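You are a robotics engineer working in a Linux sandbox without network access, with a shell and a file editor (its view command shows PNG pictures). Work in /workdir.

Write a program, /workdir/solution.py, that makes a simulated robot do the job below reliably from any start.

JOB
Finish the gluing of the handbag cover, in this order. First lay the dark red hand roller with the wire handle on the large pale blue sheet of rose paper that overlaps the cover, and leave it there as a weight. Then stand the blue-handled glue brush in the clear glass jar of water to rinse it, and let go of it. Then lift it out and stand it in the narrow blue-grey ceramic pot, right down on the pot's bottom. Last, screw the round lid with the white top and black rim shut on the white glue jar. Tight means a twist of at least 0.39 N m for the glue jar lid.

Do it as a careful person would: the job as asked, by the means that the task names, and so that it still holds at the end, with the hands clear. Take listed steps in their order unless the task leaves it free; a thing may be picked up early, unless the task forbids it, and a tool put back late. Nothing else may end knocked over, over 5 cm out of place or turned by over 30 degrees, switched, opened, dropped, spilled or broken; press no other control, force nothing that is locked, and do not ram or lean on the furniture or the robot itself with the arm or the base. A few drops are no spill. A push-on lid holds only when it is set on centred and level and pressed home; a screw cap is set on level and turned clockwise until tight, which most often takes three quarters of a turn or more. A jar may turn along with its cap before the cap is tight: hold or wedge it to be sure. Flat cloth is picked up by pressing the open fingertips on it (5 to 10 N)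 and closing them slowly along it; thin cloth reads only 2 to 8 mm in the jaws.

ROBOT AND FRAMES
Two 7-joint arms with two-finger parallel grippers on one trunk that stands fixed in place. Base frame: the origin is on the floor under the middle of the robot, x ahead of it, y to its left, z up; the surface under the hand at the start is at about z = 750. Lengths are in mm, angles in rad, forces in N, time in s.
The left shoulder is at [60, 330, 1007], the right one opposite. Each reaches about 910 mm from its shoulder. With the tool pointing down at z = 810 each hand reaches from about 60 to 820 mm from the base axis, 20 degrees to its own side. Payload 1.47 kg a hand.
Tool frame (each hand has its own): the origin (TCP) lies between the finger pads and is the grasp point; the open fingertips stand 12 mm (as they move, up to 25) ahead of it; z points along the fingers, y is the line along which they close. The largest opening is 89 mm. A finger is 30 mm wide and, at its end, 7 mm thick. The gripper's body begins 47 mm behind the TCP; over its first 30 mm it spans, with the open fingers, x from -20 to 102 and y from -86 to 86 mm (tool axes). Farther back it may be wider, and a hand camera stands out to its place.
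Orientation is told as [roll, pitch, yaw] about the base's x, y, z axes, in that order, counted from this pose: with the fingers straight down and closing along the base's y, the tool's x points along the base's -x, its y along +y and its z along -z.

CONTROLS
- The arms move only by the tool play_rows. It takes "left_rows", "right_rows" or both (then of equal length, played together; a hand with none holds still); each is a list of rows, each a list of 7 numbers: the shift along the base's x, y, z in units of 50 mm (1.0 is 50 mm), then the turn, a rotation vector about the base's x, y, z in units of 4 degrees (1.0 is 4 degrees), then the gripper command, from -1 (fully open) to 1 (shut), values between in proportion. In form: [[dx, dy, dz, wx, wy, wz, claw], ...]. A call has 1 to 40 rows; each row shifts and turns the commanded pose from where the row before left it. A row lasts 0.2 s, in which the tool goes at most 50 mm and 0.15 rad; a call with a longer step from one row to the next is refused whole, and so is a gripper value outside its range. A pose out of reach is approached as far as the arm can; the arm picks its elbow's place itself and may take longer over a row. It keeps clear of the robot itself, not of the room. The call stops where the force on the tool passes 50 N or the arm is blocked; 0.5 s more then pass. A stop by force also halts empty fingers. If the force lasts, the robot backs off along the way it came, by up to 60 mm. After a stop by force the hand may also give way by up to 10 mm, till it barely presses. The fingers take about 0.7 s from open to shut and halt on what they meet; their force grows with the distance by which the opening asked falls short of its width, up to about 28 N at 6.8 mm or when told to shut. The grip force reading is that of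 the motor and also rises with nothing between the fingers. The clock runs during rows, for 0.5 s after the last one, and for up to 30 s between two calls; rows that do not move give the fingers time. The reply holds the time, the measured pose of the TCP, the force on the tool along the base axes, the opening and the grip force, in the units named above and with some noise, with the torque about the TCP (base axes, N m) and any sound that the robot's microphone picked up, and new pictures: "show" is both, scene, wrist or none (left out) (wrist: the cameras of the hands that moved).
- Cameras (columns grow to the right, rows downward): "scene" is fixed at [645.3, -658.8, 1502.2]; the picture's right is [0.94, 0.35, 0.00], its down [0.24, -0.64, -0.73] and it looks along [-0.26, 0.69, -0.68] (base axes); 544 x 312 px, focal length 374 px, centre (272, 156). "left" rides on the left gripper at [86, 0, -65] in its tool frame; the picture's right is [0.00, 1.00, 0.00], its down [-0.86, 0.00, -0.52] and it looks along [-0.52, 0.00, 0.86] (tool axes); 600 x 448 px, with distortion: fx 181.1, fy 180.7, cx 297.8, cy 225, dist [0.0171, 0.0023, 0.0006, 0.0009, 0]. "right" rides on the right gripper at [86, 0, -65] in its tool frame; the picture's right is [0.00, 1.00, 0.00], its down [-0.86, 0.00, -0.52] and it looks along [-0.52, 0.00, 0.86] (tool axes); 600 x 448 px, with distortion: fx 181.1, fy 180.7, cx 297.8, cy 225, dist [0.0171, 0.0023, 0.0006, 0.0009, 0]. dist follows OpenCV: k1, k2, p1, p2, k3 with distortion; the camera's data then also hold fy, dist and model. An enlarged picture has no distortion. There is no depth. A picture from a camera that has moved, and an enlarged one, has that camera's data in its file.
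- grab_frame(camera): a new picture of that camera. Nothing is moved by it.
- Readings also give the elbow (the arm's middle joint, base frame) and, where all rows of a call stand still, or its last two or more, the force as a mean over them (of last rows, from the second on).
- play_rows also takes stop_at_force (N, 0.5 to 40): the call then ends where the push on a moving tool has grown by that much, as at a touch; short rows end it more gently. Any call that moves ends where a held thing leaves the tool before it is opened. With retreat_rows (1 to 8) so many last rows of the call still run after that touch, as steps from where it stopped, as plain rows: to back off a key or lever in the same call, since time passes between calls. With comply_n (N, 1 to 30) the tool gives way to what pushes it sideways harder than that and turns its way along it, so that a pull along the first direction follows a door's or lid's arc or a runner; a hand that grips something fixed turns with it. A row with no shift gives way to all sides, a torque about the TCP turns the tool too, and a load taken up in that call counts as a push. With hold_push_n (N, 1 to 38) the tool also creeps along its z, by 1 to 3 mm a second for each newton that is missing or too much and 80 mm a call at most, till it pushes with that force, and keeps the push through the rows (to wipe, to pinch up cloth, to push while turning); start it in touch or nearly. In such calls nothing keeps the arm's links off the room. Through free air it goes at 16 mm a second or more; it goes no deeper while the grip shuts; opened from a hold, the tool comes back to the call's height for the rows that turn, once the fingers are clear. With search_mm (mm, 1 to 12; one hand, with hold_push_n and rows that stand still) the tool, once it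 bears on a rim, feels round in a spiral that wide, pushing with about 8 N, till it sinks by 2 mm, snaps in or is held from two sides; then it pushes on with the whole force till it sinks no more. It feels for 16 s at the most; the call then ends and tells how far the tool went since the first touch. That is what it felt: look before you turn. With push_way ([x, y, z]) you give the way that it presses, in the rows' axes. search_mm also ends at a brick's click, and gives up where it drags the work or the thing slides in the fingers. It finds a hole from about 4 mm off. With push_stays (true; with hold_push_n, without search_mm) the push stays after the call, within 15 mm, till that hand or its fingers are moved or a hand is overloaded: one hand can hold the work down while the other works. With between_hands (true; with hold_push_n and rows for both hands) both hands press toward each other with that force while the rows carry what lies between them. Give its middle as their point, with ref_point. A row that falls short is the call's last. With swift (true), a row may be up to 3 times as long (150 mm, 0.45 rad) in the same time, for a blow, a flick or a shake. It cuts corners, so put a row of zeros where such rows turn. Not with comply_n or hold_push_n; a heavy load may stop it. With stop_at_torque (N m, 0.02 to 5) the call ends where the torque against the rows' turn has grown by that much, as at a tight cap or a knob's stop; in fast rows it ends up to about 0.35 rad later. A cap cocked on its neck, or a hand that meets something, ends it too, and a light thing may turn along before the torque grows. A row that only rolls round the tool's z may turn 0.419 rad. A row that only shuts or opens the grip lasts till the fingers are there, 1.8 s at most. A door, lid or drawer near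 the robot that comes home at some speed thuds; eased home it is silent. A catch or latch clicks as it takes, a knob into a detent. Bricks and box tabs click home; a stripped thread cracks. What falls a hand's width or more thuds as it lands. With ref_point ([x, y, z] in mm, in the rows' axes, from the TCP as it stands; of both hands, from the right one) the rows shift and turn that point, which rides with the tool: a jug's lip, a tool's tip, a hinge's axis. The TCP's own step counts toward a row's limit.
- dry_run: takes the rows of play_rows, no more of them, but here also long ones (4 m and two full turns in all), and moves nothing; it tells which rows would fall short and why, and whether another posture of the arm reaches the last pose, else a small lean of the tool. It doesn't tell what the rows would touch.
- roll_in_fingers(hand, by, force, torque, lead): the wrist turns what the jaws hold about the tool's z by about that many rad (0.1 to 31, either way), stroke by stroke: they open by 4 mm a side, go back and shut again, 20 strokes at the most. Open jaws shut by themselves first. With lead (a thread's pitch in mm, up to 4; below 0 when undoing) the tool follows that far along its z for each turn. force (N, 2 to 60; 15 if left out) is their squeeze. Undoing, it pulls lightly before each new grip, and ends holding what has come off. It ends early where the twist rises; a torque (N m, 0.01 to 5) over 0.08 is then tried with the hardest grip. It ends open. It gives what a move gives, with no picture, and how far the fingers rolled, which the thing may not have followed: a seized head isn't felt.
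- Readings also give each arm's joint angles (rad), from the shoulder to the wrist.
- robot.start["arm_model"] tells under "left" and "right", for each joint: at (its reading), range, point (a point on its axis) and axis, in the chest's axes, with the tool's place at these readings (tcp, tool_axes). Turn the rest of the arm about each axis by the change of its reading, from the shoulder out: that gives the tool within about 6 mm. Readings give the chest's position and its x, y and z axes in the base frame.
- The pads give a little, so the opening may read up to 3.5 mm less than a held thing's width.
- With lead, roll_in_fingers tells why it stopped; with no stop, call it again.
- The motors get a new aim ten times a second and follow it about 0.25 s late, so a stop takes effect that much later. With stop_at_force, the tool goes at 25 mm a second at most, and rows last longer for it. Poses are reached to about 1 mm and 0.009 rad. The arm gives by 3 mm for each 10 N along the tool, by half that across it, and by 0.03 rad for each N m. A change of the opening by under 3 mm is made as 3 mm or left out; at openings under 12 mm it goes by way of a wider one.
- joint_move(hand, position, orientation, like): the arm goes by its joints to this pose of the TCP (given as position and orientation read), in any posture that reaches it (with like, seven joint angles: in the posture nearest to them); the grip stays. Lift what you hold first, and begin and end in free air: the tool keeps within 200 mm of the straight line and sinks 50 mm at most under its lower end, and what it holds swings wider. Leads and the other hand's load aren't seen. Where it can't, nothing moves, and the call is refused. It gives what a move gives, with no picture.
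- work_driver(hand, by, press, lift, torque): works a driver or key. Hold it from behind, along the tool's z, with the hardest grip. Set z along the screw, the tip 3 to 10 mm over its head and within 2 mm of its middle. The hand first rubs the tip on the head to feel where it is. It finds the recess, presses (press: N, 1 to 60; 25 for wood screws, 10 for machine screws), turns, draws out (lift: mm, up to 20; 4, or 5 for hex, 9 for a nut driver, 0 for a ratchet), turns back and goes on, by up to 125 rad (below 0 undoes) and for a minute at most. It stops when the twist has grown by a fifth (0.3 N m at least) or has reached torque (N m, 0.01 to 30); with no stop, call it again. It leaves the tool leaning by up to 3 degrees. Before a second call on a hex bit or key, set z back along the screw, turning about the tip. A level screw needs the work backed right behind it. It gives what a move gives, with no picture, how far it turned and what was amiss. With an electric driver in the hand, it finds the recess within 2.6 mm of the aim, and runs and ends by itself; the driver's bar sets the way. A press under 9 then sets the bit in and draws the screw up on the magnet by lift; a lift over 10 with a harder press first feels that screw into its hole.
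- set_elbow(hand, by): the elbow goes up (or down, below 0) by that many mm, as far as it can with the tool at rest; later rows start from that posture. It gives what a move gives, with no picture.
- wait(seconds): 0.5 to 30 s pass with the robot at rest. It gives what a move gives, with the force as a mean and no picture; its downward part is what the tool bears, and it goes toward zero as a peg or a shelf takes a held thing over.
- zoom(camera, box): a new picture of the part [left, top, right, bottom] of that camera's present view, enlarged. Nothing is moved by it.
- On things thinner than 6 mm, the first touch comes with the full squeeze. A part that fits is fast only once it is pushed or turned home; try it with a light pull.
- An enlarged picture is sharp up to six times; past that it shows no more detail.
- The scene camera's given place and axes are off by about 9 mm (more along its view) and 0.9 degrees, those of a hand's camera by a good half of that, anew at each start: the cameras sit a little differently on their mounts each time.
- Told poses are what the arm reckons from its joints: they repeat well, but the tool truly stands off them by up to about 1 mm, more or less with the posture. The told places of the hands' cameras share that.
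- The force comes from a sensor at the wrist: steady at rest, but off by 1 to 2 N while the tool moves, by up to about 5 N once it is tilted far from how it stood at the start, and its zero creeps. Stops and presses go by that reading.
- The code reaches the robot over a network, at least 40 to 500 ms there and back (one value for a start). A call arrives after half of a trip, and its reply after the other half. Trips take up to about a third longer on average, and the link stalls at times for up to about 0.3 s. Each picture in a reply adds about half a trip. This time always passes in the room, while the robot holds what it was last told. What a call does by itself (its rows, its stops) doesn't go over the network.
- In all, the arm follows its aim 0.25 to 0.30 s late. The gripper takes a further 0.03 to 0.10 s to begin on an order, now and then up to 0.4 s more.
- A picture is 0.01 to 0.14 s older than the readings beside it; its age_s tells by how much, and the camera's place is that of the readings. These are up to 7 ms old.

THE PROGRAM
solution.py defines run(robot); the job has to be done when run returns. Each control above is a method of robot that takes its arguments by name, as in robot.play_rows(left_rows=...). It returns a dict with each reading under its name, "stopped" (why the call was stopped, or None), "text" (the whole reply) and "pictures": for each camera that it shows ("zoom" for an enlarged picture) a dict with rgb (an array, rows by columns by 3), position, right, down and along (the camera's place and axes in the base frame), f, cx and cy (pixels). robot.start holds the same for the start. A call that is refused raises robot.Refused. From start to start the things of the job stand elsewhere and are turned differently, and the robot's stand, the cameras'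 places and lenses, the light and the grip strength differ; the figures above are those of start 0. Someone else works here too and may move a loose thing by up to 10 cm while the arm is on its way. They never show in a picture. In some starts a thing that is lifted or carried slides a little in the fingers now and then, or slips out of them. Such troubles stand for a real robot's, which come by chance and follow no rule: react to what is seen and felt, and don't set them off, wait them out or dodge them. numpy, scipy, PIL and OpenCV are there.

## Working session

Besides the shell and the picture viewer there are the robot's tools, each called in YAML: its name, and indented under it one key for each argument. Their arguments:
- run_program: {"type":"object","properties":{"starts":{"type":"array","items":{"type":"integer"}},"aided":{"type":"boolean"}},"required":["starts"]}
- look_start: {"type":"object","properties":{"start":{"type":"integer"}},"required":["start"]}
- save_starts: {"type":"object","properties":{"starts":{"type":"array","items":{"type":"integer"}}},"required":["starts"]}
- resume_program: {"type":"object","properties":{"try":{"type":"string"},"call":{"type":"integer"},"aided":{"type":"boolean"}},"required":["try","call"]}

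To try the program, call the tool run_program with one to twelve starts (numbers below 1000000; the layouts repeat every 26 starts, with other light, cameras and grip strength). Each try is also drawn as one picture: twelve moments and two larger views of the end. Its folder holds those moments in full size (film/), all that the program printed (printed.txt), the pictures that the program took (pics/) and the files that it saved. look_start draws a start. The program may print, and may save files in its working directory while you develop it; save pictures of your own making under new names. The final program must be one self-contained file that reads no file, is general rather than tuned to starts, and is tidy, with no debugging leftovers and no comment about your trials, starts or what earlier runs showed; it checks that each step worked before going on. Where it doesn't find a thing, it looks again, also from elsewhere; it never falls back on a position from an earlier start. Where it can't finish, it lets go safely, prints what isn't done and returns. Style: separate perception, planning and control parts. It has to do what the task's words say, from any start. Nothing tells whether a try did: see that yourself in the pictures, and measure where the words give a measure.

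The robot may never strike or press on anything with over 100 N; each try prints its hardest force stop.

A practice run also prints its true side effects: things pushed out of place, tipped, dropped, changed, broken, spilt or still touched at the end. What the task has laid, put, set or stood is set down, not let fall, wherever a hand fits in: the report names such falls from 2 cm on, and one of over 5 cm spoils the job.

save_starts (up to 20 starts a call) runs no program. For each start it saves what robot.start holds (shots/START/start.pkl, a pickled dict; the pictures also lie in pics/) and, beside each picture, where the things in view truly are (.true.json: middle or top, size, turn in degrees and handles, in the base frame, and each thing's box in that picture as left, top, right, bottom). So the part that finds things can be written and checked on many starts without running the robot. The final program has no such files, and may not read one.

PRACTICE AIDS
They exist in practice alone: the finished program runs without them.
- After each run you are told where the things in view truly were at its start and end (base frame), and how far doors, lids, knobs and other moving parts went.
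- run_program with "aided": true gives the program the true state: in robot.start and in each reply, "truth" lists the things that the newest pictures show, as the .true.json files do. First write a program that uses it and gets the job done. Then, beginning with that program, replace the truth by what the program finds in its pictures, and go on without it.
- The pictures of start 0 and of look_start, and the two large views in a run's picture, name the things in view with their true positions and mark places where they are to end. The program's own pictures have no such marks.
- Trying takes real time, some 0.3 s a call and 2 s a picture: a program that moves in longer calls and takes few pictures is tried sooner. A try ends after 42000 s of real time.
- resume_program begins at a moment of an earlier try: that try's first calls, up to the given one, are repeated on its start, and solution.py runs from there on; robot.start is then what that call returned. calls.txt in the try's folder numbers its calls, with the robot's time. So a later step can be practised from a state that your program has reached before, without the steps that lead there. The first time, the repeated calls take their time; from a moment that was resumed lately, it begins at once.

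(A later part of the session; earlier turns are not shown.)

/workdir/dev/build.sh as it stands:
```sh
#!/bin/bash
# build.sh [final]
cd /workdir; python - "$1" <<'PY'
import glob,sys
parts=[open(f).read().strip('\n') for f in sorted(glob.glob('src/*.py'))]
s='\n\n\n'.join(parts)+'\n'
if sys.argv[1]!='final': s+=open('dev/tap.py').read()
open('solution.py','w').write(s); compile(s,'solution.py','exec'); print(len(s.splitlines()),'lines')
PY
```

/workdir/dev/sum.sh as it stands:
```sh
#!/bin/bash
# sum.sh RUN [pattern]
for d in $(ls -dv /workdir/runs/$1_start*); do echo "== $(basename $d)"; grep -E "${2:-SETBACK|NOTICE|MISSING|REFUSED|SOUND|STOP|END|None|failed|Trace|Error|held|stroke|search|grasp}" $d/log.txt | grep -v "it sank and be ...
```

run_program:
  starts: [1045,2604,110]

```text
start 1045: the program ran to its end; ended at 379 s after 143 calls; force stops 0; side effects: none; picture: runs/019_start1045/film.png
truly, at the start (base frame, mm): brayer middle [597.0, 10.0, 753.0], turned -77.0 degrees; rose paper middle [618.0, 247.0, 751.0], its own corners [[502.0, 303.0, 750.0], [527.0, 157.0, 750.0], [734.0, 192.0, 750.0], [709.0, 338.0, 751.0]], 100% lying open; glue brush middle [320.0, 3.0, 757.0], turned 0.0 degrees; rinse jar top [378.0, 300.0, 755.0], turned 6.0 degrees; brush pot top [342.0, -288.0, 755.0], turned 111.0 degrees; glue jar middle [319.0, -175.0, 787.0], turned 9.0 degrees; rinsing jar middle [378.0, 300.0, 797.0], turned 6.0 degrees; brush pot middle [342.0, -288.0, 792.0], turned 111.0 degrees; brayer roller middle [647.0, 22.0, 761.0], turned to 0.0 degrees (shut 0.0, open 360.0); bone folder middle [535.0, -184.0, 753.0], turned -76.0 degrees; handbag cover middle [641.0, 275.0, 750.0], turned -80.0 degrees; handbag cover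 spine middle [630.0, 338.0, 751.0], turned to -0.4 degrees (shut 90.0, open 0.0); pencil middle [707.0, 36.0, 754.0], turned -62.0 degrees; ink dauber middle [630.0, -140.0, 783.0], turned -90.0 degrees; handbag cover back panel middle [619.0, 397.0, 757.0], turned to -7.8 degrees (shut 90.0, open 0.0); eraser middle [595.0, -305.0, 756.0], turned -20.0 degrees
truly, at the end (base frame, mm): brayer middle [597.0, 11.0, 753.0], turned -78.0 degrees; rose paper middle [618.0, 247.0, 751.0], its own corners [[502.0, 303.0, 750.0], [527.0, 157.0, 750.0], [734.0, 192.0, 750.0], [709.0, 338.0, 751.0]], 100% lying open; glue brush middle [320.0, 3.0, 757.0], turned 0.0 degrees; rinse jar top [378.0, 300.0, 755.0], turned 6.0 degrees; brush pot top [342.0, -288.0, 755.0], turned 111.0 degrees; glue jar middle [319.0, -175.0, 787.0], turned 9.0 degrees; rinsing jar middle [378.0, 300.0, 797.0], turned 6.0 degrees; brush pot middle [342.0, -288.0, 792.0], turned 111.0 degrees
truly, parts that move: brayer roller turns from 0 (shut) to 360 (open) degrees: 0 at the start, -0.3 to 0 on the way, -0.3 at the end; handbag cover spine turns from 90 (shut) to 0 (open) degrees: -0.4 at the start, -0.4 to -0.4 on the way, -0.4 at the end; handbag cover back panel turns from 90 (shut) to 0 (open) degrees: -7.8 at the start, -7.8 to -7.8 on the way, -7.8 at the end; green card leaf turns from 180 (shut) to 0 (open) degrees: 158 at the start, 158 to 158 on the way, 158 at the end; handbag cover flap turns from 90 (shut) to 0 (open) degrees: 90.3 at the start, 90.3 to 90.3 on the way, 90.3 at the end; handbag cover top strip turns from 90 (shut) to 0 (open) degrees: 97.9 at the start, 97.9 to 97.9 on the way, 97.9 at the end
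the lid still lies on its back | upright | the lid still lies on its back | upright |

start 2604: the program ran to its end; ended at 392 s after 142 calls; force stops 0; side effects: none; picture: runs/019_start2604/film.png
truly, at the start (base frame, mm): brayer middle [597.0, 10.0, 753.0], turned -78.0 degrees; rose paper middle [618.0, 247.0, 751.0], its own corners [[502.0, 303.0, 750.0], [527.0, 157.0, 750.0], [734.0, 192.0, 750.0], [709.0, 338.0, 751.0]], 100% lying open; glue brush middle [320.0, 3.0, 757.0], turned 0.0 degrees; rinse jar top [380.0, 205.0, 755.0], turned -51.0 degrees; brush pot top [445.0, -350.0, 755.0], turned -29.0 degrees; glue jar middle [313.0, -166.0, 787.0], turned -110.0 degrees; rinsing jar middle [380.0, 205.0, 797.0], turned -51.0 degrees; brush pot middle [445.0, -350.0, 792.0], turned -29.0 degrees; bone folder middle [535.0, -184.0, 753.0], turned -76.0 degrees; handbag cover middle [641.0, 275.0, 750.0], turned -80.0 degrees; brayer roller middle [647.0, 21.0, 761.0], turned to 0.0 degrees (shut 0.0, open 360.0); eraser middle [595.0, -305.0, 756.0], turned -20.0 degrees; ink dauber middle [630.0, -140.0, 783.0], turned -90.0 degrees; handbag cover spine middle [630.0, 338.0, 751.0], turned to -0.4 degrees (shut 90.0, open 0.0); rubber stamp middle [640.0, -225.0, 763.0], turned -78.0 degrees; card tag middle [565.0, -385.0, 750.0], turned -84.0 degrees
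truly, at the end (base frame, mm): brayer middle [597.0, 11.0, 753.0], turned -78.0 degrees; rose paper middle [618.0, 247.0, 751.0], its own corners [[502.0, 303.0, 750.0], [527.0, 157.0, 750.0], [734.0, 192.0, 750.0], [709.0, 338.0, 751.0]], 100% lying open; glue brush middle [320.0, 3.0, 757.0], turned 0.0 degrees; rinse jar top [380.0, 205.0, 755.0], turned -51.0 degrees; brush pot top [445.0, -350.0, 755.0], turned -29.0 degrees; glue jar middle [313.0, -166.0, 787.0], turned -110.0 degrees; brush pot middle [445.0, -350.0, 792.0], turned -29.0 degrees
truly, parts that move: brayer roller turns from 0 (shut) to 360 (open) degrees: 0 at the start, -0.4 to 0 on the way, -0.4 at the end; handbag cover spine turns from 90 (shut) to 0 (open) degrees: -0.4 at the start, -0.4 to -0.4 on the way, -0.4 at the end; handbag cover back panel turns from 90 (shut) to 0 (open) degrees: -7.8 at the start, -7.8 to -7.8 on the way, -7.8 at the end; green card leaf turns from 180 (shut) to 0 (open) degrees: 158 at the start, 158 to 158 on the way, 158 at the end; handbag cover flap turns from 90 (shut) to 0 (open) degrees: 90.3 at the start, 90.3 to 90.3 on the way, 90.3 at the end; handbag cover top strip turns from 90 (shut) to 0 (open) degrees: 97.9 at the start, 97.9 to 97.9 on the way, 97.9 at the end
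the lid still lies on its back | upright | the lid still lies on its back | upright |

start 110: the program ran to its end; ended at 406 s after 143 calls; force stops 0; side effects: none; picture: runs/019_start110/film.png
truly, at the start (base frame, mm): brayer middle [647.0, -40.0, 753.0], turned -78.0 degrees; rose paper middle [668.0, 197.0, 751.0], its own corners [[552.0, 253.0, 750.0], [577.0, 107.0, 750.0], [784.0, 142.0, 750.0], [759.0, 288.0, 751.0]], 100% lying open; glue brush middle [370.0, -47.0, 757.0], turned 0.0 degrees; rinse jar top [375.0, 269.0, 755.0], turned 128.0 degrees; brush pot top [494.0, -360.0, 755.0], turned -95.0 degrees; glue jar middle [359.0, -245.0, 787.0], turned 144.0 degrees; brush pot middle [494.0, -360.0, 792.0], turned -95.0 degrees; bone folder middle [585.0, -234.0, 753.0], turned -76.0 degrees; rinsing jar middle [375.0, 269.0, 797.0], turned 128.0 degrees; eraser middle [645.0, -355.0, 756.0], turned -20.0 degrees; card tag middle [615.0, -435.0, 750.0], turned -84.0 degrees; rubber stamp middle [690.0, -275.0, 763.0], turned -78.0 degrees; ink dauber middle [680.0, -190.0, 783.0], turned -90.0 degrees; card tag middle [620.0, -515.0, 750.0], turned -94.0 degrees; brayer roller middle [697.0, -29.0, 761.0], turned to 0.0 degrees (shut 0.0, open 360.0); handbag cover middle [691.0, 225.0, 750.0], turned -80.0 degrees
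truly, at the end (base frame, mm): brayer middle [647.0, -39.0, 753.0], turned -78.0 degrees; rose paper middle [668.0, 197.0, 751.0], its own corners [[552.0, 253.0, 750.0], [577.0, 107.0, 750.0], [784.0, 142.0, 750.0], [759.0, 288.0, 751.0]], 100% lying open; glue brush middle [370.0, -47.0, 757.0], turned 0.0 degrees; rinse jar top [375.0, 269.0, 755.0], turned 128.0 degrees; brush pot top [494.0, -360.0, 755.0], turned -95.0 degrees; glue jar middle [359.0, -245.0, 787.0], turned 144.0 degrees; brush pot middle [494.0, -360.0, 792.0], turned -95.0 degrees; rinsing jar middle [375.0, 269.0, 797.0], turned 128.0 degrees
truly, parts that move: brayer roller turns from 0 (shut) to 360 (open) degrees: 0 at the start, -0.9 to 0 on the way, -0.9 at the end; handbag cover spine turns from 90 (shut) to 0 (open) degrees: -0.4 at the start, -0.4 to -0.4 on the way, -0.4 at the end; handbag cover back panel turns from 90 (shut) to 0 (open) degrees: -7.8 at the start, -7.8 to -7.8 on the way, -7.8 at the end; handbag cover flap turns from 90 (shut) to 0 (open) degrees: 90.3 at the start, 90.3 to 90.3 on the way, 90.3 at the end; handbag cover top strip turns from 90 (shut) to 0 (open) degrees: 97.9 at the start, 97.9 to 97.9 on the way, 97.9 at the end
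the lid still lies on its back | upright | the lid still lies on its back | upright |
```

```bash
cd /workdir; dev/sum.sh 019 "ELBOW|STOP|REFUSED|drag|SOUND|failed|SETBACK" 170; dev/build.sh; cat dev/t_sv.py | head -40
```

```text
== 019_start110
80  drag [-14.8   8.6 -10.2] F [ 0.4 -1.9 11.3] 61.6 23.7
174  drag [-12.7  -1.2  -4.8] F [ 5.8 -0.3 11.8] 60.1 21.7
266 ELBOW {'hand': 'left', 'by': np.float64(121.90000000000009)} [7.0, 84.2, 1165.1] [1.932, 0.881, -0.812, 2.857, 0.71, -0.773, 0.81]
275  drag [-16.3   0.7  -7.7] F [ 4.6 -1.3 13. ] 61.6 23.5
368  drag [ 0.5 12.3 -5. ] F [ 1.5 -5.9 14.2] 60.1 22.8
== 019_start1045
90 ELBOW {'hand': 'right', 'by': np.float64(184.19999999999993)} [70.1, -79.1, 1166.9] [1.71, 0.902, -1.018, 2.08, -0.798, 0.492, 2.21]
98  drag [-16.   10.1  -7.6] F [-2.1 -0.3 10.4] 61.4 21.7
179  drag [-11.5   5.4  -3.7] F [ 8.2 -5.5 14.5] 61.1 21.5
268  drag [-16.6  -1.9  -5.7] F [ 1.9  0.  12.6] 61.4 21.4
345  drag [-9.1  0.1 -2. ] F [10.  -0.6 14.7] 60.2 21.5
== 019_start2604
97 ELBOW {'hand': 'right', 'by': np.float64(125.90000000000009)} [72.1, -79.1, 1166.0] [1.7, 0.904, -1.009, 2.068, -0.799, 0.496, 2.211]
106  drag [-14.3  10.3  -6.6] F [ 2.3 -0.3 10.7] 61.2 27.9
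190  drag [-15.4  -1.6  -5.3] F [ 2.8 -1.4 12.8] 61.2 27.3
271  drag [-17.7   0.2  -6.1] F [ 0.6  0.9 12. ] 61.6 28.0
355  drag [-15.2   0.8  -4.8] F [ 1.2  1.8 12.5] 61.2 27.3
2106 lines
# all logged surveys: merits, errors, best false merit
from rv import *
import re, multiprocessing as mp
TN={'paper':'rose paper','lid':'glue jar lid','roller':'brayer roller','brush':'glue brush','glass':'rinsing jar','pot':'brush pot','jar':'glue jar'}
def centre(name,pose):
    return to_base(pose,{'brush':55.5*UP,'roller':11*UP,'lid':6.25*UP,'paper':0*UP}.get(name,UP*VESSELS[name].height/2 if name in VESSELS else 0))
def one(run):
    R=pickle.load(open(run+'/views.pkl','rb')); out=[]
    idx=[int(m) for m in re.findall(r'survey v (\d+)',open(run+'/log.txt').read())]
    if len(idx)>5: idx=idx[:4]+idx[-1:]
    C={s:Camera() for s in SIDES}
    for a in idx:
        V=[View(r['pic'],C[r['side']],r['tool'],r['gap']) for r in R[a:a+6]]; T=R[min(a+5,len(R)-1)]['truth']
        S=Scene(); M={}; old=S._search
        def se(views,name):
            f=old(views,name); M[name]=f; return f
        S._search=se; S.survey(V); row={}
        for n,f in M.items():
            t=T.get(TN[n]); e=distance(centre(n,f.pose),t['centre']) if t and 'centre' in t else np.nan
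            spot=to_base(f.pose,SHAPES[n].anchor)
            false=find_on_table(V,SHAPES[n],S.area&(np.linalg.norm(table_grid()-spot,axis=-1)>(130 if n in('paper','brush','roller') else 50))).merit
            if n=='brush': false=max([false]+[find_standing_brush(V,x,S.place(x)).merit for x in('glass','pot') if x in S.poses and x!=S.vessel_of_brush()])
            if n=='lid' and not S.lid_on_jar() and 'jar' in S.poses: row['nolid']=(np.nan,np.nan,find_lid_on_jar(V,S.place('jar')).merit)
            row[n+('_'+S.vessel_of_brush() if n=='brush' and S.vessel_of_brush() else '_on' if n=='lid' and f.pose[2,3]>790 else '')]=(f.merit,e,false)
        g=table_grid()[S.inland>0]
        out.append((os.path.basename(run),a,row,(g[:,0].min(),g[:,1].min(),g[:,1].max())))
    return out
if __name__=='__main__':
    runs=[d for p in sys.argv[1:] for d in sorted(glob.glob(f'/workdir/runs/{p}*')) if os.path.exists(d+'/views.pkl')]
    with mp.Pool(os.cpu_count()) as P: res=sum(P.map(one,runs,1),[])
    print(len(res),'surveys; table',sorted(set((r[3][0]) for r in res)),sorted(set((r[3][1]) for r in res)),sorted(set((r[3][2]) for r in res)))
    for n in sorted({n for r in res for n in r[2]}):
        A=np.array([r[2][n] for r in res if n in r[2]]); L=[f'{r[0][:3]}/{r[0][9:]}:{r[1]}' for r in res if n in r[2]]
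        f=lambda c,s:' '.join(f'{A[i,c]:.2f}({L[i]})' for i in np.argsort(s*np.nan_to_num(A[:,c]))[:2])
        print(f'{n:12s} n{len(A)} merit med {np.nanmedian(A[:,0]):.1f} low {f(0,1)} | err med {np.nanmedian(A[:,1]):.1f} {f(1,-1)} | false {f(2,-1)}')
```

```bash
cd /workdir/dev; nproc; OMP_NUM_THREADS=1 timeout 560 python t_sv.py 013 2>&1 | cut -c1-260
```

```text
2
/workdir/dev/t_sv.py:35: RuntimeWarning: All-NaN slice encountered
  print(f'{n:12s} n{len(A)} merit med {np.nanmedian(A[:,0]):.1f} low {f(0,1)} | err med {np.nanmedian(A[:,1]):.1f} {f(1,-1)} | false {f(2,-1)}')
60 surveys; table [np.float64(180.0), np.float64(185.0), np.float64(230.0), np.float64(235.0), np.float64(240.0), np.float64(280.0), np.float64(285.0)] [np.float64(-540.0)] [np.float64(535.0)]
brush        n24 merit med 2.0 low 1.77(013/260001:10) 1.79(013/52009:0) | err med nan nan(013/1045:0) nan(013/1045:10) | false 0.85(013/520000:10) 0.62(013/52009:0)
brush_glass  n13 merit med 4.8 low 2.26(013/1045:27) 3.03(013/110:27) | err med nan nan(013/1045:27) nan(013/110:27) | false 0.82(013/2604:27) 0.60(013/52009:27)
brush_pot    n23 merit med 3.5 low 2.26(013/520000:61) 2.32(013/999997:61) | err med nan nan(013/1045:48) nan(013/1045:71) | false 0.38(013/52009:61) 0.33(013/2604:46)
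glass        n60 merit med 3.9 low 1.46(013/52009:27) 1.71(013/130002:27) | err med nan nan(013/1045:0) nan(013/1045:10) | false 1.17(013/52009:61) 1.11(013/5210:59)
jar          n60 merit med 2.1 low 1.58(013/1045:71) 1.65(013/999997:61) | err med nan nan(013/1045:0) nan(013/1045:10) | false 0.79(013/999997:29) 0.77(013/1045:10)
lid          n49 merit med 1.8 low 1.69(013/780007:27) 1.72(013/5210:0) | err med nan nan(013/1045:0) nan(013/1045:10) | false 0.47(013/26003:10) 0.46(013/999997:10)
lid_on       n11 merit med 2.7 low 1.65(013/1045:71) 1.67(013/110:61) | err med nan nan(013/1045:71) nan(013/110:61) | false 0.55(013/999997:61) 0.43(013/1045:71)
nolid        n49 merit med nan low nan(013/1045:0) nan(013/1045:10) | err med nan nan(013/1045:0) nan(013/1045:10) | false 0.05(013/260001:10) 0.02(013/5210:10)
paper        n60 merit med 1.6 low 1.49(013/999997:29) 1.52(013/26003:29) | err med nan nan(013/1045:0) nan(013/1045:10) | false 0.73(013/110:61) 0.72(013/5210:59)
pot          n60 merit med 2.5 low 1.33(013/130002:83) 1.37(013/130002:27) | err med nan nan(013/1045:0) nan(013/1045:10) | false 1.06(013/999997:61) 0.99(013/999997:10)
roller       n60 merit med 3.7 low 2.83(013/780007:0) 2.95(013/130002:0) | err med nan nan(013/1045:0) nan(013/1045:10) | false 0.04(013/1045:71) 0.03(013/1045:10)
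```

run_program:
  starts: [3120,47061,88090,140403,201010,333325,410000,555555,600556,710329,820050,909985]

```text
start 3120: the program ran to its end; ended at 492 s after 232 calls; force stops 0; side effects: none; picture: runs/020_start3120/film.png
truly, at the start (base frame, mm): brayer middle [547.0, -90.0, 753.0], turned -78.0 degrees; rose paper middle [568.0, 147.0, 751.0], its own corners [[452.0, 203.0, 750.0], [477.0, 57.0, 750.0], [684.0, 92.0, 750.0], [659.0, 238.0, 751.0]], 100% lying open; glue brush middle [270.0, -97.0, 757.0], turned 0.0 degrees; rinse jar top [269.0, 191.0, 755.0], turned -121.0 degrees; brush pot top [287.0, -335.0, 755.0], turned -2.0 degrees; glue jar middle [394.0, -85.0, 787.0], turned -64.0 degrees; brush pot middle [287.0, -335.0, 792.0], turned -2.0 degrees; rinsing jar middle [269.0, 191.0, 797.0], turned -121.0 degrees; bone folder middle [485.0, -284.0, 753.0], turned -76.0 degrees; ink dauber middle [580.0, -240.0, 783.0], turned -90.0 degrees; rubber stamp middle [590.0, -325.0, 763.0], turned -78.0 degrees; eraser middle [545.0, -405.0, 756.0], turned -20.0 degrees; handbag cover middle [591.0, 175.0, 750.0], turned -80.0 degrees; brayer roller middle [597.0, -79.0, 761.0], turned to 0.0 degrees (shut 0.0, open 360.0); handbag cover spine middle [580.0, 238.0, 751.0], turned to -0.4 degrees (shut 90.0, open 0.0); rubber stamp middle [655.0, -345.0, 763.0], turned -98.0 degrees
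truly, at the end (base frame, mm): brayer middle [554.0, 145.0, 754.0], turned -79.0 degrees; rose paper middle [568.0, 147.0, 751.0], its own corners [[452.0, 202.0, 750.0], [478.0, 56.0, 750.0], [685.0, 93.0, 750.0], [659.0, 238.0, 751.0]], 100% lying open; glue brush middle [283.0, -351.0, 838.0], turned -10.0 degrees; rinse jar top [269.0, 191.0, 755.0], turned -121.0 degrees; brush pot top [287.0, -335.0, 755.0], turned -2.0 degrees; glue jar middle [394.0, -85.0, 787.0], turned -64.0 degrees; brush pot middle [287.0, -335.0, 792.0], turned -2.0 degrees
truly, parts that move: brayer roller turns from 0 (shut) to 360 (open) degrees: 0 at the start, -7.6 to 0 on the way, -5.6 at the end; handbag cover spine turns from 90 (shut) to 0 (open) degrees: -0.4 at the start, -0.4 to -0.4 on the way, -0.4 at the end; handbag cover back panel turns from 90 (shut) to 0 (open) degrees: -7.8 at the start, -7.8 to -7.8 on the way, -7.8 at the end; handbag cover top strip turns from 90 (shut) to 0 (open) degrees: 97.9 at the start, 97.9 to 97.9 on the way, 97.9 at the end; handbag cover flap turns from 90 (shut) to 0 (open) degrees: 90.3 at the start, 90.3 to 90.3 on the way, 90.3 at the end
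The job is done.

start 47061: the program ran to its end; ended at 484 s after 229 calls; force stops 0; side effects: none; picture: runs/020_start47061/film.png
truly, at the start (base frame, mm): brayer middle [597.0, -90.0, 753.0], turned -78.0 degrees; rose paper middle [618.0, 147.0, 751.0], its own corners [[502.0, 203.0, 750.0], [527.0, 57.0, 750.0], [734.0, 92.0, 750.0], [709.0, 238.0, 751.0]], 100% lying open; glue brush middle [320.0, -97.0, 757.0], turned 0.0 degrees; rinse jar top [283.0, 65.0, 755.0], turned -108.0 degrees; brush pot top [405.0, -177.0, 755.0], turned -35.0 degrees; glue jar middle [443.0, 36.0, 787.0], turned 103.0 degrees; brush pot middle [405.0, -177.0, 792.0], turned -35.0 degrees; rinsing jar middle [283.0, 65.0, 797.0], turned -108.0 degrees; handbag cover middle [641.0, 175.0, 750.0], turned -80.0 degrees; bone folder middle [535.0, -284.0, 753.0], turned -76.0 degrees; handbag cover spine middle [630.0, 238.0, 751.0], turned to -0.4 degrees (shut 90.0, open 0.0); ink dauber middle [630.0, -240.0, 783.0], turned -90.0 degrees; handbag cover back panel middle [619.0, 297.0, 757.0], turned to -7.8 degrees (shut 90.0, open 0.0); handbag cover flap middle [615.0, 322.0, 750.0], turned to 90.3 degrees (shut 90.0, open 0.0); brayer roller middle [647.0, -79.0, 761.0], turned to 0.0 degrees (shut 0.0, open 360.0); rubber stamp middle [640.0, -325.0, 763.0], turned -78.0 degrees
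truly, at the end (base frame, mm): brayer middle [605.0, 145.0, 754.0], turned -80.0 degrees; rose paper middle [618.0, 147.0, 751.0], its own corners [[502.0, 203.0, 750.0], [527.0, 57.0, 750.0], [734.0, 92.0, 750.0], [709.0, 238.0, 751.0]], 100% lying open; glue brush middle [406.0, -194.0, 841.0], turned 2.0 degrees; rinse jar top [283.0, 65.0, 755.0], turned -108.0 degrees; brush pot top [405.0, -177.0, 755.0], turned -35.0 degrees; glue jar middle [442.0, 36.0, 787.0], turned 102.0 degrees
truly, parts that move: handbag cover spine turns from 90 (shut) to 0 (open) degrees: -0.4 at the start, -0.4 to -0.4 on the way, -0.4 at the end; handbag cover back panel turns from 90 (shut) to 0 (open) degrees: -7.8 at the start, -7.8 to -7.8 on the way, -7.8 at the end; handbag cover flap turns from 90 (shut) to 0 (open) degrees: 90.3 at the start, 90.3 to 90.3 on the way, 90.3 at the end; brayer roller turns from 0 (shut) to 360 (open) degrees: 0 at the start, -12.2 to 0 on the way, -12.2 at the end; handbag cover top strip turns from 90 (shut) to 0 (open) degrees: 97.9 at the start, 97.9 to 97.9 on the way, 97.9 at the end
The job is done.

start 88090: the program ran to its end; ended at 497 s after 237 calls; force stops 0; side effects: none; picture: runs/020_start88090/film.png
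truly, at the start (base frame, mm): brayer middle [547.0, -90.0, 753.0], turned -78.0 degrees; rose paper middle [568.0, 147.0, 751.0], its own corners [[452.0, 203.0, 750.0], [477.0, 57.0, 750.0], [684.0, 92.0, 750.0], [659.0, 238.0, 751.0]], 100% lying open; glue brush middle [270.0, -97.0, 757.0], turned 0.0 degrees; rinse jar top [391.0, 223.0, 755.0], turned -143.0 degrees; brush pot top [211.0, -258.0, 755.0], turned -22.0 degrees; glue jar middle [381.0, -100.0, 787.0], turned -10.0 degrees; rinsing jar middle [391.0, 223.0, 797.0], turned -143.0 degrees; handbag cover middle [591.0, 175.0, 750.0], turned -80.0 degrees; handbag cover spine middle [580.0, 238.0, 751.0], turned to -0.4 degrees (shut 90.0, open 0.0); handbag cover back panel middle [569.0, 297.0, 757.0], turned to -7.8 degrees (shut 90.0, open 0.0); bone folder middle [485.0, -284.0, 753.0], turned -76.0 degrees; ink dauber middle [580.0, -240.0, 783.0], turned -90.0 degrees; brayer roller middle [597.0, -79.0, 761.0], turned to 0.0 degrees (shut 0.0, open 360.0); rubber stamp middle [590.0, -325.0, 763.0], turned -78.0 degrees; brush pot middle [211.0, -258.0, 792.0], turned -22.0 degrees; eraser middle [545.0, -405.0, 756.0], turned -20.0 degrees
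truly, at the end (base frame, mm): brayer middle [554.0, 143.0, 754.0], turned -79.0 degrees; rose paper middle [568.0, 147.0, 751.0], its own corners [[452.0, 203.0, 750.0], [477.0, 57.0, 750.0], [684.0, 92.0, 750.0], [659.0, 238.0, 751.0]], 100% lying open; glue brush middle [201.0, -272.0, 840.0], turned -40.0 degrees; rinse jar top [391.0, 223.0, 755.0], turned -143.0 degrees; brush pot top [211.0, -258.0, 755.0], turned -22.0 degrees; glue jar middle [380.0, -100.0, 787.0], turned -12.0 degrees; brush pot middle [211.0, -258.0, 792.0], turned -22.0 degrees
truly, parts that move: handbag cover spine turns from 90 (shut) to 0 (open) degrees: -0.4 at the start, -0.4 to -0.4 on the way, -0.4 at the end; handbag cover back panel turns from 90 (shut) to 0 (open) degrees: -7.8 at the start, -7.8 to -7.8 on the way, -7.8 at the end; brayer roller turns from 0 (shut) to 360 (open) degrees: 0 at the start, -5.9 to 0 on the way, -5.5 at the end; handbag cover top strip turns from 90 (shut) to 0 (open) degrees: 97.9 at the start, 97.9 to 97.9 on the way, 97.9 at the end; handbag cover flap turns from 90 (shut) to 0 (open) degrees: 90.3 at the start, 90.3 to 90.3 on the way, 90.3 at the end
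The job is done.

start 140403: the program ran to its end; ended at 467 s after 234 calls; force stops 0; side effects: none; picture: runs/020_start140403/film.png
truly, at the start (base frame, mm): brayer middle [547.0, -90.0, 753.0], turned -78.0 degrees; rose paper middle [568.0, 147.0, 751.0], its own corners [[452.0, 203.0, 750.0], [477.0, 57.0, 750.0], [684.0, 92.0, 750.0], [659.0, 238.0, 751.0]], 100% lying open; glue brush middle [270.0, -97.0, 757.0], turned 0.0 degrees; rinse jar top [271.0, 174.0, 755.0], turned -177.0 degrees; brush pot top [340.0, -358.0, 755.0], turned -130.0 degrees; glue jar middle [351.0, 12.0, 787.0], turned -149.0 degrees; bone folder middle [485.0, -284.0, 753.0], turned -76.0 degrees; brush pot middle [340.0, -358.0, 792.0], turned -130.0 degrees; ink dauber middle [580.0, -240.0, 783.0], turned -90.0 degrees; rubber stamp middle [590.0, -325.0, 763.0], turned -78.0 degrees; eraser middle [545.0, -405.0, 756.0], turned -20.0 degrees; rinsing jar middle [271.0, 174.0, 797.0], turned -177.0 degrees; rubber stamp middle [655.0, -345.0, 763.0], turned -98.0 degrees; card tag middle [515.0, -485.0, 750.0], turned -84.0 degrees; glue jar lid middle [660.0, -164.0, 756.0], turned -90.0 degrees; brayer roller middle [597.0, -79.0, 761.0], turned to 0.0 degrees (shut 0.0, open 360.0)
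truly, at the end (base frame, mm): brayer middle [555.0, 144.0, 754.0], turned -78.0 degrees; rose paper middle [568.0, 147.0, 751.0], its own corners [[452.0, 202.0, 750.0], [477.0, 57.0, 750.0], [684.0, 92.0, 750.0], [659.0, 238.0, 751.0]], 100% lying open; glue brush middle [343.0, -374.0, 839.0], turned 12.0 degrees; rinse jar top [271.0, 174.0, 755.0], turned -177.0 degrees; brush pot top [340.0, -358.0, 755.0], turned -130.0 degrees; glue jar middle [350.0, 13.0, 787.0], turned -147.0 degrees; brush pot middle [340.0, -358.0, 792.0], turned -130.0 degrees
truly, parts that move: brayer roller turns from 0 (shut) to 360 (open) degrees: 0 at the start, -12.1 to 0 on the way, -11.7 at the end; handbag cover spine turns from 90 (shut) to 0 (open) degrees: -0.4 at the start, -0.4 to -0.4 on the way, -0.4 at the end; handbag cover back panel turns from 90 (shut) to 0 (open) degrees: -7.8 at the start, -7.8 to -7.8 on the way, -7.8 at the end; handbag cover top strip turns from 90 (shut) to 0 (open) degrees: 97.9 at the start, 97.9 to 97.9 on the way, 97.9 at the end; handbag cover flap turns from 90 (shut) to 0 (open) degrees: 90.3 at the start, 90.3 to 90.3 on the way, 90.3 at the end; green card leaf turns from 180 (shut) to 0 (open) degrees: 158 at the start, 158 to 158 on the way, 158 at the end
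The job is done.

start 201010: the program ran to its end; ended at 465 s after 235 calls; force stops 0; side effects: none; picture: runs/020_start201010/film.png
truly, at the start (base frame, mm): brayer middle [597.0, 10.0, 753.0], turned -78.0 degrees; rose paper middle [618.0, 247.0, 751.0], its own corners [[502.0, 303.0, 750.0], [527.0, 157.0, 750.0], [734.0, 192.0, 750.0], [709.0, 338.0, 751.0]], 100% lying open; glue brush middle [320.0, 3.0, 757.0], turned 0.0 degrees; rinse jar top [380.0, 205.0, 755.0], turned -51.0 degrees; brush pot top [445.0, -350.0, 755.0], turned -29.0 degrees; glue jar middle [313.0, -166.0, 787.0], turned -110.0 degrees; rinsing jar middle [380.0, 205.0, 797.0], turned -51.0 degrees; brush pot middle [445.0, -350.0, 792.0], turned -29.0 degrees; bone folder middle [535.0, -184.0, 753.0], turned -76.0 degrees; eraser middle [595.0, -305.0, 756.0], turned -20.0 degrees; ink dauber middle [630.0, -140.0, 783.0], turned -90.0 degrees; rubber stamp middle [640.0, -225.0, 763.0], turned -78.0 degrees; card tag middle [565.0, -385.0, 750.0], turned -84.0 degrees; handbag cover middle [641.0, 275.0, 750.0], turned -80.0 degrees; brayer roller middle [647.0, 21.0, 761.0], turned to 0.0 degrees (shut 0.0, open 360.0); handbag cover spine middle [630.0, 338.0, 751.0], turned to -0.4 degrees (shut 90.0, open 0.0)
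truly, at the end (base frame, mm): brayer middle [603.0, 244.0, 754.0], turned -80.0 degrees; rose paper middle [618.0, 247.0, 751.0], its own corners [[502.0, 302.0, 750.0], [527.0, 156.0, 750.0], [734.0, 192.0, 750.0], [709.0, 338.0, 751.0]], 100% lying open; glue brush middle [460.0, -358.0, 841.0], turned 59.0 degrees; rinse jar top [380.0, 205.0, 755.0], turned -51.0 degrees; brush pot top [445.0, -350.0, 755.0], turned -29.0 degrees; glue jar middle [316.0, -169.0, 787.0], turned -122.0 degrees; brush pot middle [445.0, -350.0, 792.0], turned -29.0 degrees
truly, parts that move: brayer roller turns from 0 (shut) to 360 (open) degrees: 0 at the start, -7.5 to 0 on the way, -6 at the end; handbag cover spine turns from 90 (shut) to 0 (open) degrees: -0.4 at the start, -0.4 to -0.4 on the way, -0.4 at the end; handbag cover back panel turns from 90 (shut) to 0 (open) degrees: -7.8 at the start, -7.8 to -7.8 on the way, -7.8 at the end; green card leaf turns from 180 (shut) to 0 (open) degrees: 158 at the start, 158 to 158 on the way, 158 at the end; handbag cover flap turns from 90 (shut) to 0 (open) degrees: 90.3 at the start, 90.3 to 90.3 on the way, 90.3 at the end; handbag cover top strip turns from 90 (shut) to 0 (open) degrees: 97.9 at the start, 97.9 to 97.9 on the way, 97.9 at the end
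The job is done.

start 333325: the program ran to its end; ended at 473 s after 226 calls; force stops 0; side effects: none; picture: runs/020_start333325/film.png
truly, at the start (base frame, mm): brayer middle [597.0, 10.0, 753.0], turned -78.0 degrees; rose paper middle [618.0, 247.0, 751.0], its own corners [[502.0, 303.0, 750.0], [527.0, 157.0, 750.0], [734.0, 192.0, 750.0], [709.0, 338.0, 751.0]], 100% lying open; glue brush middle [320.0, 3.0, 757.0], turned 0.0 degrees; rinse jar top [378.0, 300.0, 755.0], turned 6.0 degrees; brush pot top [342.0, -288.0, 755.0], turned 111.0 degrees; glue jar middle [319.0, -175.0, 787.0], turned 9.0 degrees; brush pot middle [342.0, -288.0, 792.0], turned 111.0 degrees; rinsing jar middle [378.0, 300.0, 797.0], turned 6.0 degrees; bone folder middle [535.0, -184.0, 753.0], turned -76.0 degrees; eraser middle [595.0, -305.0, 756.0], turned -20.0 degrees; ink dauber middle [630.0, -140.0, 783.0], turned -90.0 degrees; rubber stamp middle [640.0, -225.0, 763.0], turned -78.0 degrees; card tag middle [565.0, -385.0, 750.0], turned -84.0 degrees; card tag middle [570.0, -465.0, 750.0], turned -94.0 degrees; rubber stamp middle [705.0, -245.0, 763.0], turned -98.0 degrees
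truly, at the end (base frame, mm): brayer middle [605.0, 244.0, 754.0], turned -78.0 degrees; rose paper middle [618.0, 247.0, 751.0], its own corners [[502.0, 302.0, 750.0], [527.0, 156.0, 750.0], [734.0, 192.0, 750.0], [709.0, 338.0, 751.0]], 100% lying open; glue brush middle [352.0, -301.0, 842.0], turned 37.0 degrees; rinse jar top [378.0, 300.0, 755.0], turned 6.0 degrees; brush pot top [342.0, -288.0, 755.0], turned 111.0 degrees; glue jar middle [319.0, -175.0, 787.0], turned 10.0 degrees; rinsing jar middle [378.0, 300.0, 797.0], turned 6.0 degrees; brush pot middle [342.0, -288.0, 792.0], turned 111.0 degrees
truly, parts that move: brayer roller turns from 0 (shut) to 360 (open) degrees: 0 at the start, -9.4 to 0 on the way, -4.2 at the end; handbag cover spine turns from 90 (shut) to 0 (open) degrees: -0.4 at the start, -0.4 to -0.3 on the way, -0.3 at the end; handbag cover back panel turns from 90 (shut) to 0 (open) degrees: -7.8 at the start, -7.8 to -7.8 on the way, -7.8 at the end; green card leaf turns from 180 (shut) to 0 (open) degrees: 158 at the start, 158 to 158 on the way, 158 at the end; handbag cover flap turns from 90 (shut) to 0 (open) degrees: 90.3 at the start, 90.3 to 90.3 on the way, 90.3 at the end; handbag cover top strip turns from 90 (shut) to 0 (open) degrees: 97.9 at the start, 97.9 to 97.9 on the way, 97.9 at the end
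The job is done.

start 410000: the program ran to its end; ended at 533 s after 239 calls; force stops 0; side effects: none; picture: runs/020_start410000/film.png
truly, at the start (base frame, mm): brayer middle [647.0, -40.0, 753.0], turned -78.0 degrees; rose paper middle [668.0, 197.0, 751.0], its own corners [[552.0, 253.0, 750.0], [577.0, 107.0, 750.0], [784.0, 142.0, 750.0], [759.0, 288.0, 751.0]], 100% lying open; glue brush middle [370.0, -47.0, 757.0], turned 0.0 degrees; rinse jar top [375.0, 269.0, 755.0], turned 128.0 degrees; brush pot top [494.0, -360.0, 755.0], turned -95.0 degrees; glue jar middle [359.0, -245.0, 787.0], turned 144.0 degrees; rinsing jar middle [375.0, 269.0, 797.0], turned 128.0 degrees; brush pot middle [494.0, -360.0, 792.0], turned -95.0 degrees; bone folder middle [585.0, -234.0, 753.0], turned -76.0 degrees
truly, at the end (base frame, mm): brayer middle [653.0, 194.0, 754.0], turned -78.0 degrees; rose paper middle [668.0, 197.0, 751.0], its own corners [[552.0, 252.0, 750.0], [577.0, 106.0, 750.0], [784.0, 141.0, 750.0], [759.0, 287.0, 751.0]], 100% lying open; glue brush middle [510.0, -365.0, 842.0], turned 72.0 degrees; rinse jar top [375.0, 269.0, 755.0], turned 128.0 degrees; brush pot top [494.0, -360.0, 755.0], turned -95.0 degrees; glue jar middle [357.0, -245.0, 787.0], turned 144.0 degrees; glue jar lid middle [357.0, -245.0, 820.0], turned 95.0 degrees; brush pot middle [494.0, -360.0, 792.0], turned -95.0 degrees; rinsing jar middle [375.0, 269.0, 797.0], turned 128.0 degrees
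truly, parts that move: handbag cover spine turns from 90 (shut) to 0 (open) degrees: -0.4 at the start, -0.4 to -0.4 on the way, -0.4 at the end; brayer roller turns from 0 (shut) to 360 (open) degrees: 0 at the start, -6.1 to 0.6 on the way, 0.6 at the end; handbag cover back panel turns from 90 (shut) to 0 (open) degrees: -7.8 at the start, -7.8 to -7.8 on the way, -7.8 at the end; handbag cover flap turns from 90 (shut) to 0 (open) degrees: 90.3 at the start, 90.3 to 90.3 on the way, 90.3 at the end; handbag cover top strip turns from 90 (shut) to 0 (open) degrees: 97.9 at the start, 97.9 to 97.9 on the way, 97.9 at the end; green card leaf turns from 180 (shut) to 0 (open) degrees: 158 at the start, 158 to 158 on the way, 158 at the end
The job is done.

start 555555: the program ran to its end; ended at 475 s after 231 calls; force stops 0; side effects: none; picture: runs/020_start555555/film.png
truly, at the start (base frame, mm): brayer middle [597.0, -40.0, 753.0], turned -78.0 degrees; rose paper middle [618.0, 197.0, 751.0], its own corners [[502.0, 253.0, 750.0], [527.0, 107.0, 750.0], [734.0, 142.0, 750.0], [709.0, 288.0, 751.0]], 100% lying open; glue brush middle [320.0, -47.0, 757.0], turned 0.0 degrees; rinse jar top [319.0, 167.0, 755.0], turned -120.0 degrees; brush pot top [301.0, -355.0, 755.0], turned -135.0 degrees; glue jar middle [398.0, -151.0, 787.0], turned -134.0 degrees; brush pot middle [301.0, -355.0, 792.0], turned -135.0 degrees; rinsing jar middle [319.0, 167.0, 797.0], turned -120.0 degrees; bone folder middle [535.0, -234.0, 753.0], turned -76.0 degrees; ink dauber middle [630.0, -190.0, 783.0], turned -90.0 degrees; eraser middle [595.0, -355.0, 756.0], turned -20.0 degrees; rubber stamp middle [640.0, -275.0, 763.0], turned -78.0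 degrees; card tag middle [565.0, -435.0, 750.0], turned -84.0 degrees; rubber stamp middle [705.0, -295.0, 763.0], turned -98.0 degrees; brayer roller middle [647.0, -29.0, 761.0], turned to 0.0 degrees (shut 0.0, open 360.0); handbag cover middle [641.0, 225.0, 750.0], turned -80.0 degrees
truly, at the end (base frame, mm): brayer middle [604.0, 194.0, 754.0], turned -79.0 degrees; rose paper middle [619.0, 197.0, 751.0], its own corners [[503.0, 252.0, 750.0], [527.0, 106.0, 750.0], [734.0, 142.0, 750.0], [710.0, 288.0, 751.0]], 100% lying open; glue brush middle [307.0, -370.0, 842.0], turned 25.0 degrees; rinse jar top [319.0, 167.0, 755.0], turned -120.0 degrees; brush pot top [301.0, -355.0, 755.0], turned -135.0 degrees; glue jar middle [399.0, -151.0, 787.0], turned -133.0 degrees; brush pot middle [301.0, -355.0, 792.0], turned -135.0 degrees
truly, parts that move: brayer roller turns from 0 (shut) to 360 (open) degrees: 0 at the start, -8.1 to 0 on the way, -6.9 at the end; handbag cover spine turns from 90 (shut) to 0 (open) degrees: -0.4 at the start, -0.4 to -0.3 on the way, -0.3 at the end; handbag cover back panel turns from 90 (shut) to 0 (open) degrees: -7.8 at the start, -7.8 to -7.8 on the way, -7.8 at the end; handbag cover top strip turns from 90 (shut) to 0 (open) degrees: 97.9 at the start, 97.9 to 97.9 on the way, 97.9 at the end; handbag cover flap turns from 90 (shut) to 0 (open) degrees: 90.3 at the start, 90.3 to 90.3 on the way, 90.3 at the end; green card leaf turns from 180 (shut) to 0 (open) degrees: 158 at the start, 158 to 158 on the way, 158 at the end
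The job is done.

start 600556: the program ran to its end; ended at 629 s after 316 calls; force stops 0; side effects: none; picture: runs/020_start600556/film.png
truly, at the start (base frame, mm): brayer middle [597.0, -90.0, 753.0], turned -78.0 degrees; rose paper middle [618.0, 147.0, 751.0], its own corners [[502.0, 203.0, 750.0], [527.0, 57.0, 750.0], [734.0, 92.0, 750.0], [709.0, 238.0, 751.0]], 100% lying open; glue brush middle [320.0, -97.0, 757.0], turned 0.0 degrees; rinse jar top [313.0, 122.0, 755.0], turned -159.0 degrees; brush pot top [468.0, -107.0, 755.0], turned -51.0 degrees; glue jar middle [403.0, -370.0, 787.0], turned -32.0 degrees; rinsing jar middle [313.0, 122.0, 797.0], turned -159.0 degrees; brush pot middle [468.0, -107.0, 792.0], turned -51.0 degrees; bone folder middle [535.0, -284.0, 753.0], turned -76.0 degrees; ink dauber middle [630.0, -240.0, 783.0], turned -90.0 degrees; brayer roller middle [647.0, -79.0, 761.0], turned to 0.0 degrees (shut 0.0, open 360.0); handbag cover middle [641.0, 175.0, 750.0], turned -80.0 degrees; handbag cover spine middle [630.0, 238.0, 751.0], turned to -0.4 degrees (shut 90.0, open 0.0); rubber stamp middle [640.0, -325.0, 763.0], turned -78.0 degrees; eraser middle [595.0, -405.0, 756.0], turned -20.0 degrees; handbag cover back panel middle [619.0, 297.0, 757.0], turned to -7.8 degrees (shut 90.0, open 0.0)
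truly, at the end (base frame, mm): brayer middle [604.0, 144.0, 754.0], turned -79.0 degrees; rose paper middle [618.0, 147.0, 751.0], its own corners [[502.0, 202.0, 750.0], [527.0, 57.0, 750.0], [734.0, 92.0, 750.0], [709.0, 238.0, 751.0]], 100% lying open; glue brush middle [484.0, -105.0, 842.0], turned 96.0 degrees; rinse jar top [313.0, 122.0, 755.0], turned -159.0 degrees; brush pot top [468.0, -107.0, 755.0], turned -51.0 degrees; glue jar middle [401.0, -371.0, 787.0], turned -30.0 degrees; glue jar lid middle [401.0, -371.0, 820.0], turned 130.0 degrees
truly, parts that move: brayer roller turns from 0 (shut) to 360 (open) degrees: 0 at the start, -11.9 to 0 on the way, -6.5 at the end; handbag cover spine turns from 90 (shut) to 0 (open) degrees: -0.4 at the start, -0.4 to -0.4 on the way, -0.4 at the end; handbag cover back panel turns from 90 (shut) to 0 (open) degrees: -7.8 at the start, -7.8 to -7.8 on the way, -7.8 at the end; handbag cover top strip turns from 90 (shut) to 0 (open) degrees: 97.9 at the start, 97.9 to 97.9 on the way, 97.9 at the end; handbag cover flap turns from 90 (shut) to 0 (open) degrees: 90.3 at the start, 90.3 to 90.3 on the way, 90.3 at the end; green card leaf turns from 180 (shut) to 0 (open) degrees: 158 at the start, 158 to 158 on the way, 158 at the end
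Setback: the lid is not to be seen on the jar.
Setback: the lid is not to be seen on the jar.
Setback: the lid is not to be seen on the jar.
Setback: the lid is not to be seen on the jar.
Setback: the lid is not to be seen on the jar.
Setback: the lid is not to be seen on the jar.
Not done: check that everything is still in place.

start 710329: the program ran to its end; ended at 488 s after 230 calls; force stops 0; side effects: none; picture: runs/020_start710329/film.png
truly, at the start (base frame, mm): brayer middle [647.0, -40.0, 753.0], turned -78.0 degrees; rose paper middle [668.0, 197.0, 751.0], its own corners [[552.0, 253.0, 750.0], [577.0, 107.0, 750.0], [784.0, 142.0, 750.0], [759.0, 288.0, 751.0]], 100% lying open; glue brush middle [370.0, -47.0, 757.0], turned 0.0 degrees; rinse jar top [515.0, 358.0, 755.0], turned 65.0 degrees; brush pot top [506.0, -378.0, 755.0], turned 76.0 degrees; glue jar middle [502.0, -247.0, 787.0], turned -121.0 degrees; brush pot middle [506.0, -378.0, 792.0], turned 76.0 degrees; bone folder middle [585.0, -234.0, 753.0], turned -76.0 degrees; ink dauber middle [680.0, -190.0, 783.0], turned -90.0 degrees; eraser middle [645.0, -355.0, 756.0], turned -20.0 degrees; rubber stamp middle [690.0, -275.0, 763.0], turned -78.0 degrees; rinsing jar middle [515.0, 358.0, 797.0], turned 65.0 degrees; card tag middle [615.0, -435.0, 750.0], turned -84.0 degrees
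truly, at the end (base frame, mm): brayer middle [646.0, 194.0, 754.0], turned -79.0 degrees; rose paper middle [668.0, 197.0, 751.0], its own corners [[553.0, 252.0, 750.0], [577.0, 106.0, 750.0], [784.0, 141.0, 750.0], [760.0, 287.0, 751.0]], 100% lying open; glue brush middle [516.0, -391.0, 842.0], turned 24.0 degrees; rinse jar top [515.0, 358.0, 755.0], turned 65.0 degrees; brush pot top [506.0, -378.0, 755.0], turned 76.0 degrees; glue jar middle [500.0, -248.0, 787.0], turned -123.0 degrees; brush pot middle [506.0, -378.0, 792.0], turned 76.0 degrees; rinsing jar middle [515.0, 358.0, 797.0], turned 65.0 degrees
truly, parts that move: handbag cover spine turns from 90 (shut) to 0 (open) degrees: -0.4 at the start, -0.4 to -0.4 on the way, -0.4 at the end; brayer roller turns from 0 (shut) to 360 (open) degrees: 0 at the start, -10.8 to 0 on the way, -9.3 at the end; handbag cover back panel turns from 90 (shut) to 0 (open) degrees: -7.8 at the start, -7.8 to -7.8 on the way, -7.8 at the end; handbag cover top strip turns from 90 (shut) to 0 (open) degrees: 97.9 at the start, 97.9 to 97.9 on the way, 97.9 at the end; handbag cover flap turns from 90 (shut) to 0 (open) degrees: 90.3 at the start, 90.3 to 90.3 on the way, 90.3 at the end; green card leaf turns from 180 (shut) to 0 (open) degrees: 158 at the start, 158 to 158 on the way, 158 at the end
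The job is done.

start 820050: the program ran to its end; ended at 437 s after 226 calls; force stops 0; side effects: none; picture: runs/020_start820050/film.png
truly, at the start (base frame, mm): brayer middle [597.0, -40.0, 753.0], turned -78.0 degrees; rose paper middle [618.0, 197.0, 751.0], its own corners [[502.0, 253.0, 750.0], [527.0, 107.0, 750.0], [734.0, 142.0, 750.0], [709.0, 288.0, 751.0]], 100% lying open; glue brush middle [320.0, -47.0, 757.0], turned 0.0 degrees; rinse jar top [391.0, 120.0, 755.0], turned 161.0 degrees; brush pot top [401.0, -346.0, 755.0], turned 4.0 degrees; glue jar middle [397.0, -259.0, 787.0], turned 53.0 degrees; rinsing jar middle [391.0, 120.0, 797.0], turned 161.0 degrees; brush pot middle [401.0, -346.0, 792.0], turned 4.0 degrees; bone folder middle [535.0, -234.0, 753.0], turned -76.0 degrees; brayer roller middle [647.0, -29.0, 761.0], turned to 0.0 degrees (shut 0.0, open 360.0); ink dauber middle [630.0, -190.0, 783.0], turned -90.0 degrees; eraser middle [595.0, -355.0, 756.0], turned -20.0 degrees; rubber stamp middle [640.0, -275.0, 763.0], turned -78.0 degrees; card tag middle [565.0, -435.0, 750.0], turned -84.0 degrees; handbag cover middle [641.0, 225.0, 750.0], turned -80.0 degrees
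truly, at the end (base frame, mm): brayer middle [603.0, 194.0, 754.0], turned -79.0 degrees; rose paper middle [618.0, 197.0, 751.0], its own corners [[502.0, 252.0, 750.0], [527.0, 107.0, 750.0], [734.0, 142.0, 750.0], [709.0, 288.0, 751.0]], 100% lying open; glue brush middle [406.0, -362.0, 842.0], turned 21.0 degrees; rinse jar top [391.0, 120.0, 755.0], turned 161.0 degrees; brush pot top [401.0, -346.0, 755.0], turned 4.0 degrees; glue jar middle [397.0, -259.0, 787.0], turned 55.0 degrees; brush pot middle [401.0, -346.0, 792.0], turned 4.0 degrees; glue jar lid middle [397.0, -259.0, 820.0], turned 110.0 degrees
truly, parts that move: brayer roller turns from 0 (shut) to 360 (open) degrees: 0 at the start, -8.4 to 0 on the way, -3.2 at the end; handbag cover spine turns from 90 (shut) to 0 (open) degrees: -0.4 at the start, -0.4 to -0.4 on the way, -0.4 at the end; handbag cover back panel turns from 90 (shut) to 0 (open) degrees: -7.8 at the start, -7.8 to -7.8 on the way, -7.8 at the end; handbag cover top strip turns from 90 (shut) to 0 (open) degrees: 97.9 at the start, 97.9 to 97.9 on the way, 97.9 at the end; handbag cover flap turns from 90 (shut) to 0 (open) degrees: 90.3 at the start, 90.3 to 90.3 on the way, 90.3 at the end; green card leaf turns from 180 (shut) to 0 (open) degrees: 158 at the start, 158 to 158 on the way, 158 at the end
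The job is done.

start 909985: the program ran to its end; ended at 579 s after 248 calls; force stops 0; side effects: none; picture: runs/020_start909985/film.png
truly, at the start (base frame, mm): brayer middle [547.0, -90.0, 753.0], turned -78.0 degrees; rose paper middle [568.0, 147.0, 751.0], its own corners [[452.0, 203.0, 750.0], [477.0, 57.0, 750.0], [684.0, 92.0, 750.0], [659.0, 238.0, 751.0]], 100% lying open; glue brush middle [270.0, -97.0, 757.0], turned 0.0 degrees; rinse jar top [358.0, 186.0, 755.0], turned 29.0 degrees; brush pot top [382.0, -109.0, 755.0], turned 0.0 degrees; glue jar middle [249.0, -235.0, 787.0], turned -7.0 degrees; rinsing jar middle [358.0, 186.0, 797.0], turned 29.0 degrees; brush pot middle [382.0, -109.0, 792.0], turned 0.0 degrees; bone folder middle [485.0, -284.0, 753.0], turned -76.0 degrees; ink dauber middle [580.0, -240.0, 783.0], turned -90.0 degrees; rubber stamp middle [590.0, -325.0, 763.0], turned -78.0 degrees; eraser middle [545.0, -405.0, 756.0], turned -20.0 degrees; handbag cover middle [591.0, 175.0, 750.0], turned -80.0 degrees; brayer roller middle [597.0, -79.0, 761.0], turned to 0.0 degrees (shut 0.0, open 360.0); handbag cover spine middle [580.0, 238.0, 751.0], turned to -0.4 degrees (shut 90.0, open 0.0); card tag middle [515.0, -485.0, 750.0], turned -84.0 degrees
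truly, at the end (base frame, mm): brayer middle [555.0, 142.0, 754.0], turned -78.0 degrees; rose paper middle [569.0, 147.0, 751.0], its own corners [[453.0, 202.0, 750.0], [477.0, 57.0, 750.0], [684.0, 92.0, 750.0], [660.0, 238.0, 751.0]], 100% lying open; glue brush middle [384.0, -93.0, 839.0], turned 171.0 degrees; rinse jar top [358.0, 186.0, 755.0], turned 29.0 degrees; brush pot top [382.0, -109.0, 755.0], turned 0.0 degrees; glue jar middle [249.0, -234.0, 787.0], turned -11.0 degrees; glue jar lid middle [249.0, -234.0, 820.0], turned 121.0 degrees
truly, parts that move: brayer roller turns from 0 (shut) to 360 (open) degrees: 0 at the start, -6.5 to 0 on the way, -6.3 at the end; handbag cover spine turns from 90 (shut) to 0 (open) degrees: -0.4 at the start, -0.4 to -0.4 on the way, -0.4 at the end; handbag cover back panel turns from 90 (shut) to 0 (open) degrees: -7.8 at the start, -7.8 to -7.8 on the way, -7.8 at the end; handbag cover top strip turns from 90 (shut) to 0 (open) degrees: 97.9 at the start, 97.9 to 97.9 on the way, 97.9 at the end; handbag cover flap turns from 90 (shut) to 0 (open) degrees: 90.3 at the start, 90.3 to 90.3 on the way, 90.3 at the end
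Setback: there is no free way to carry the jar.
The job is done.
```

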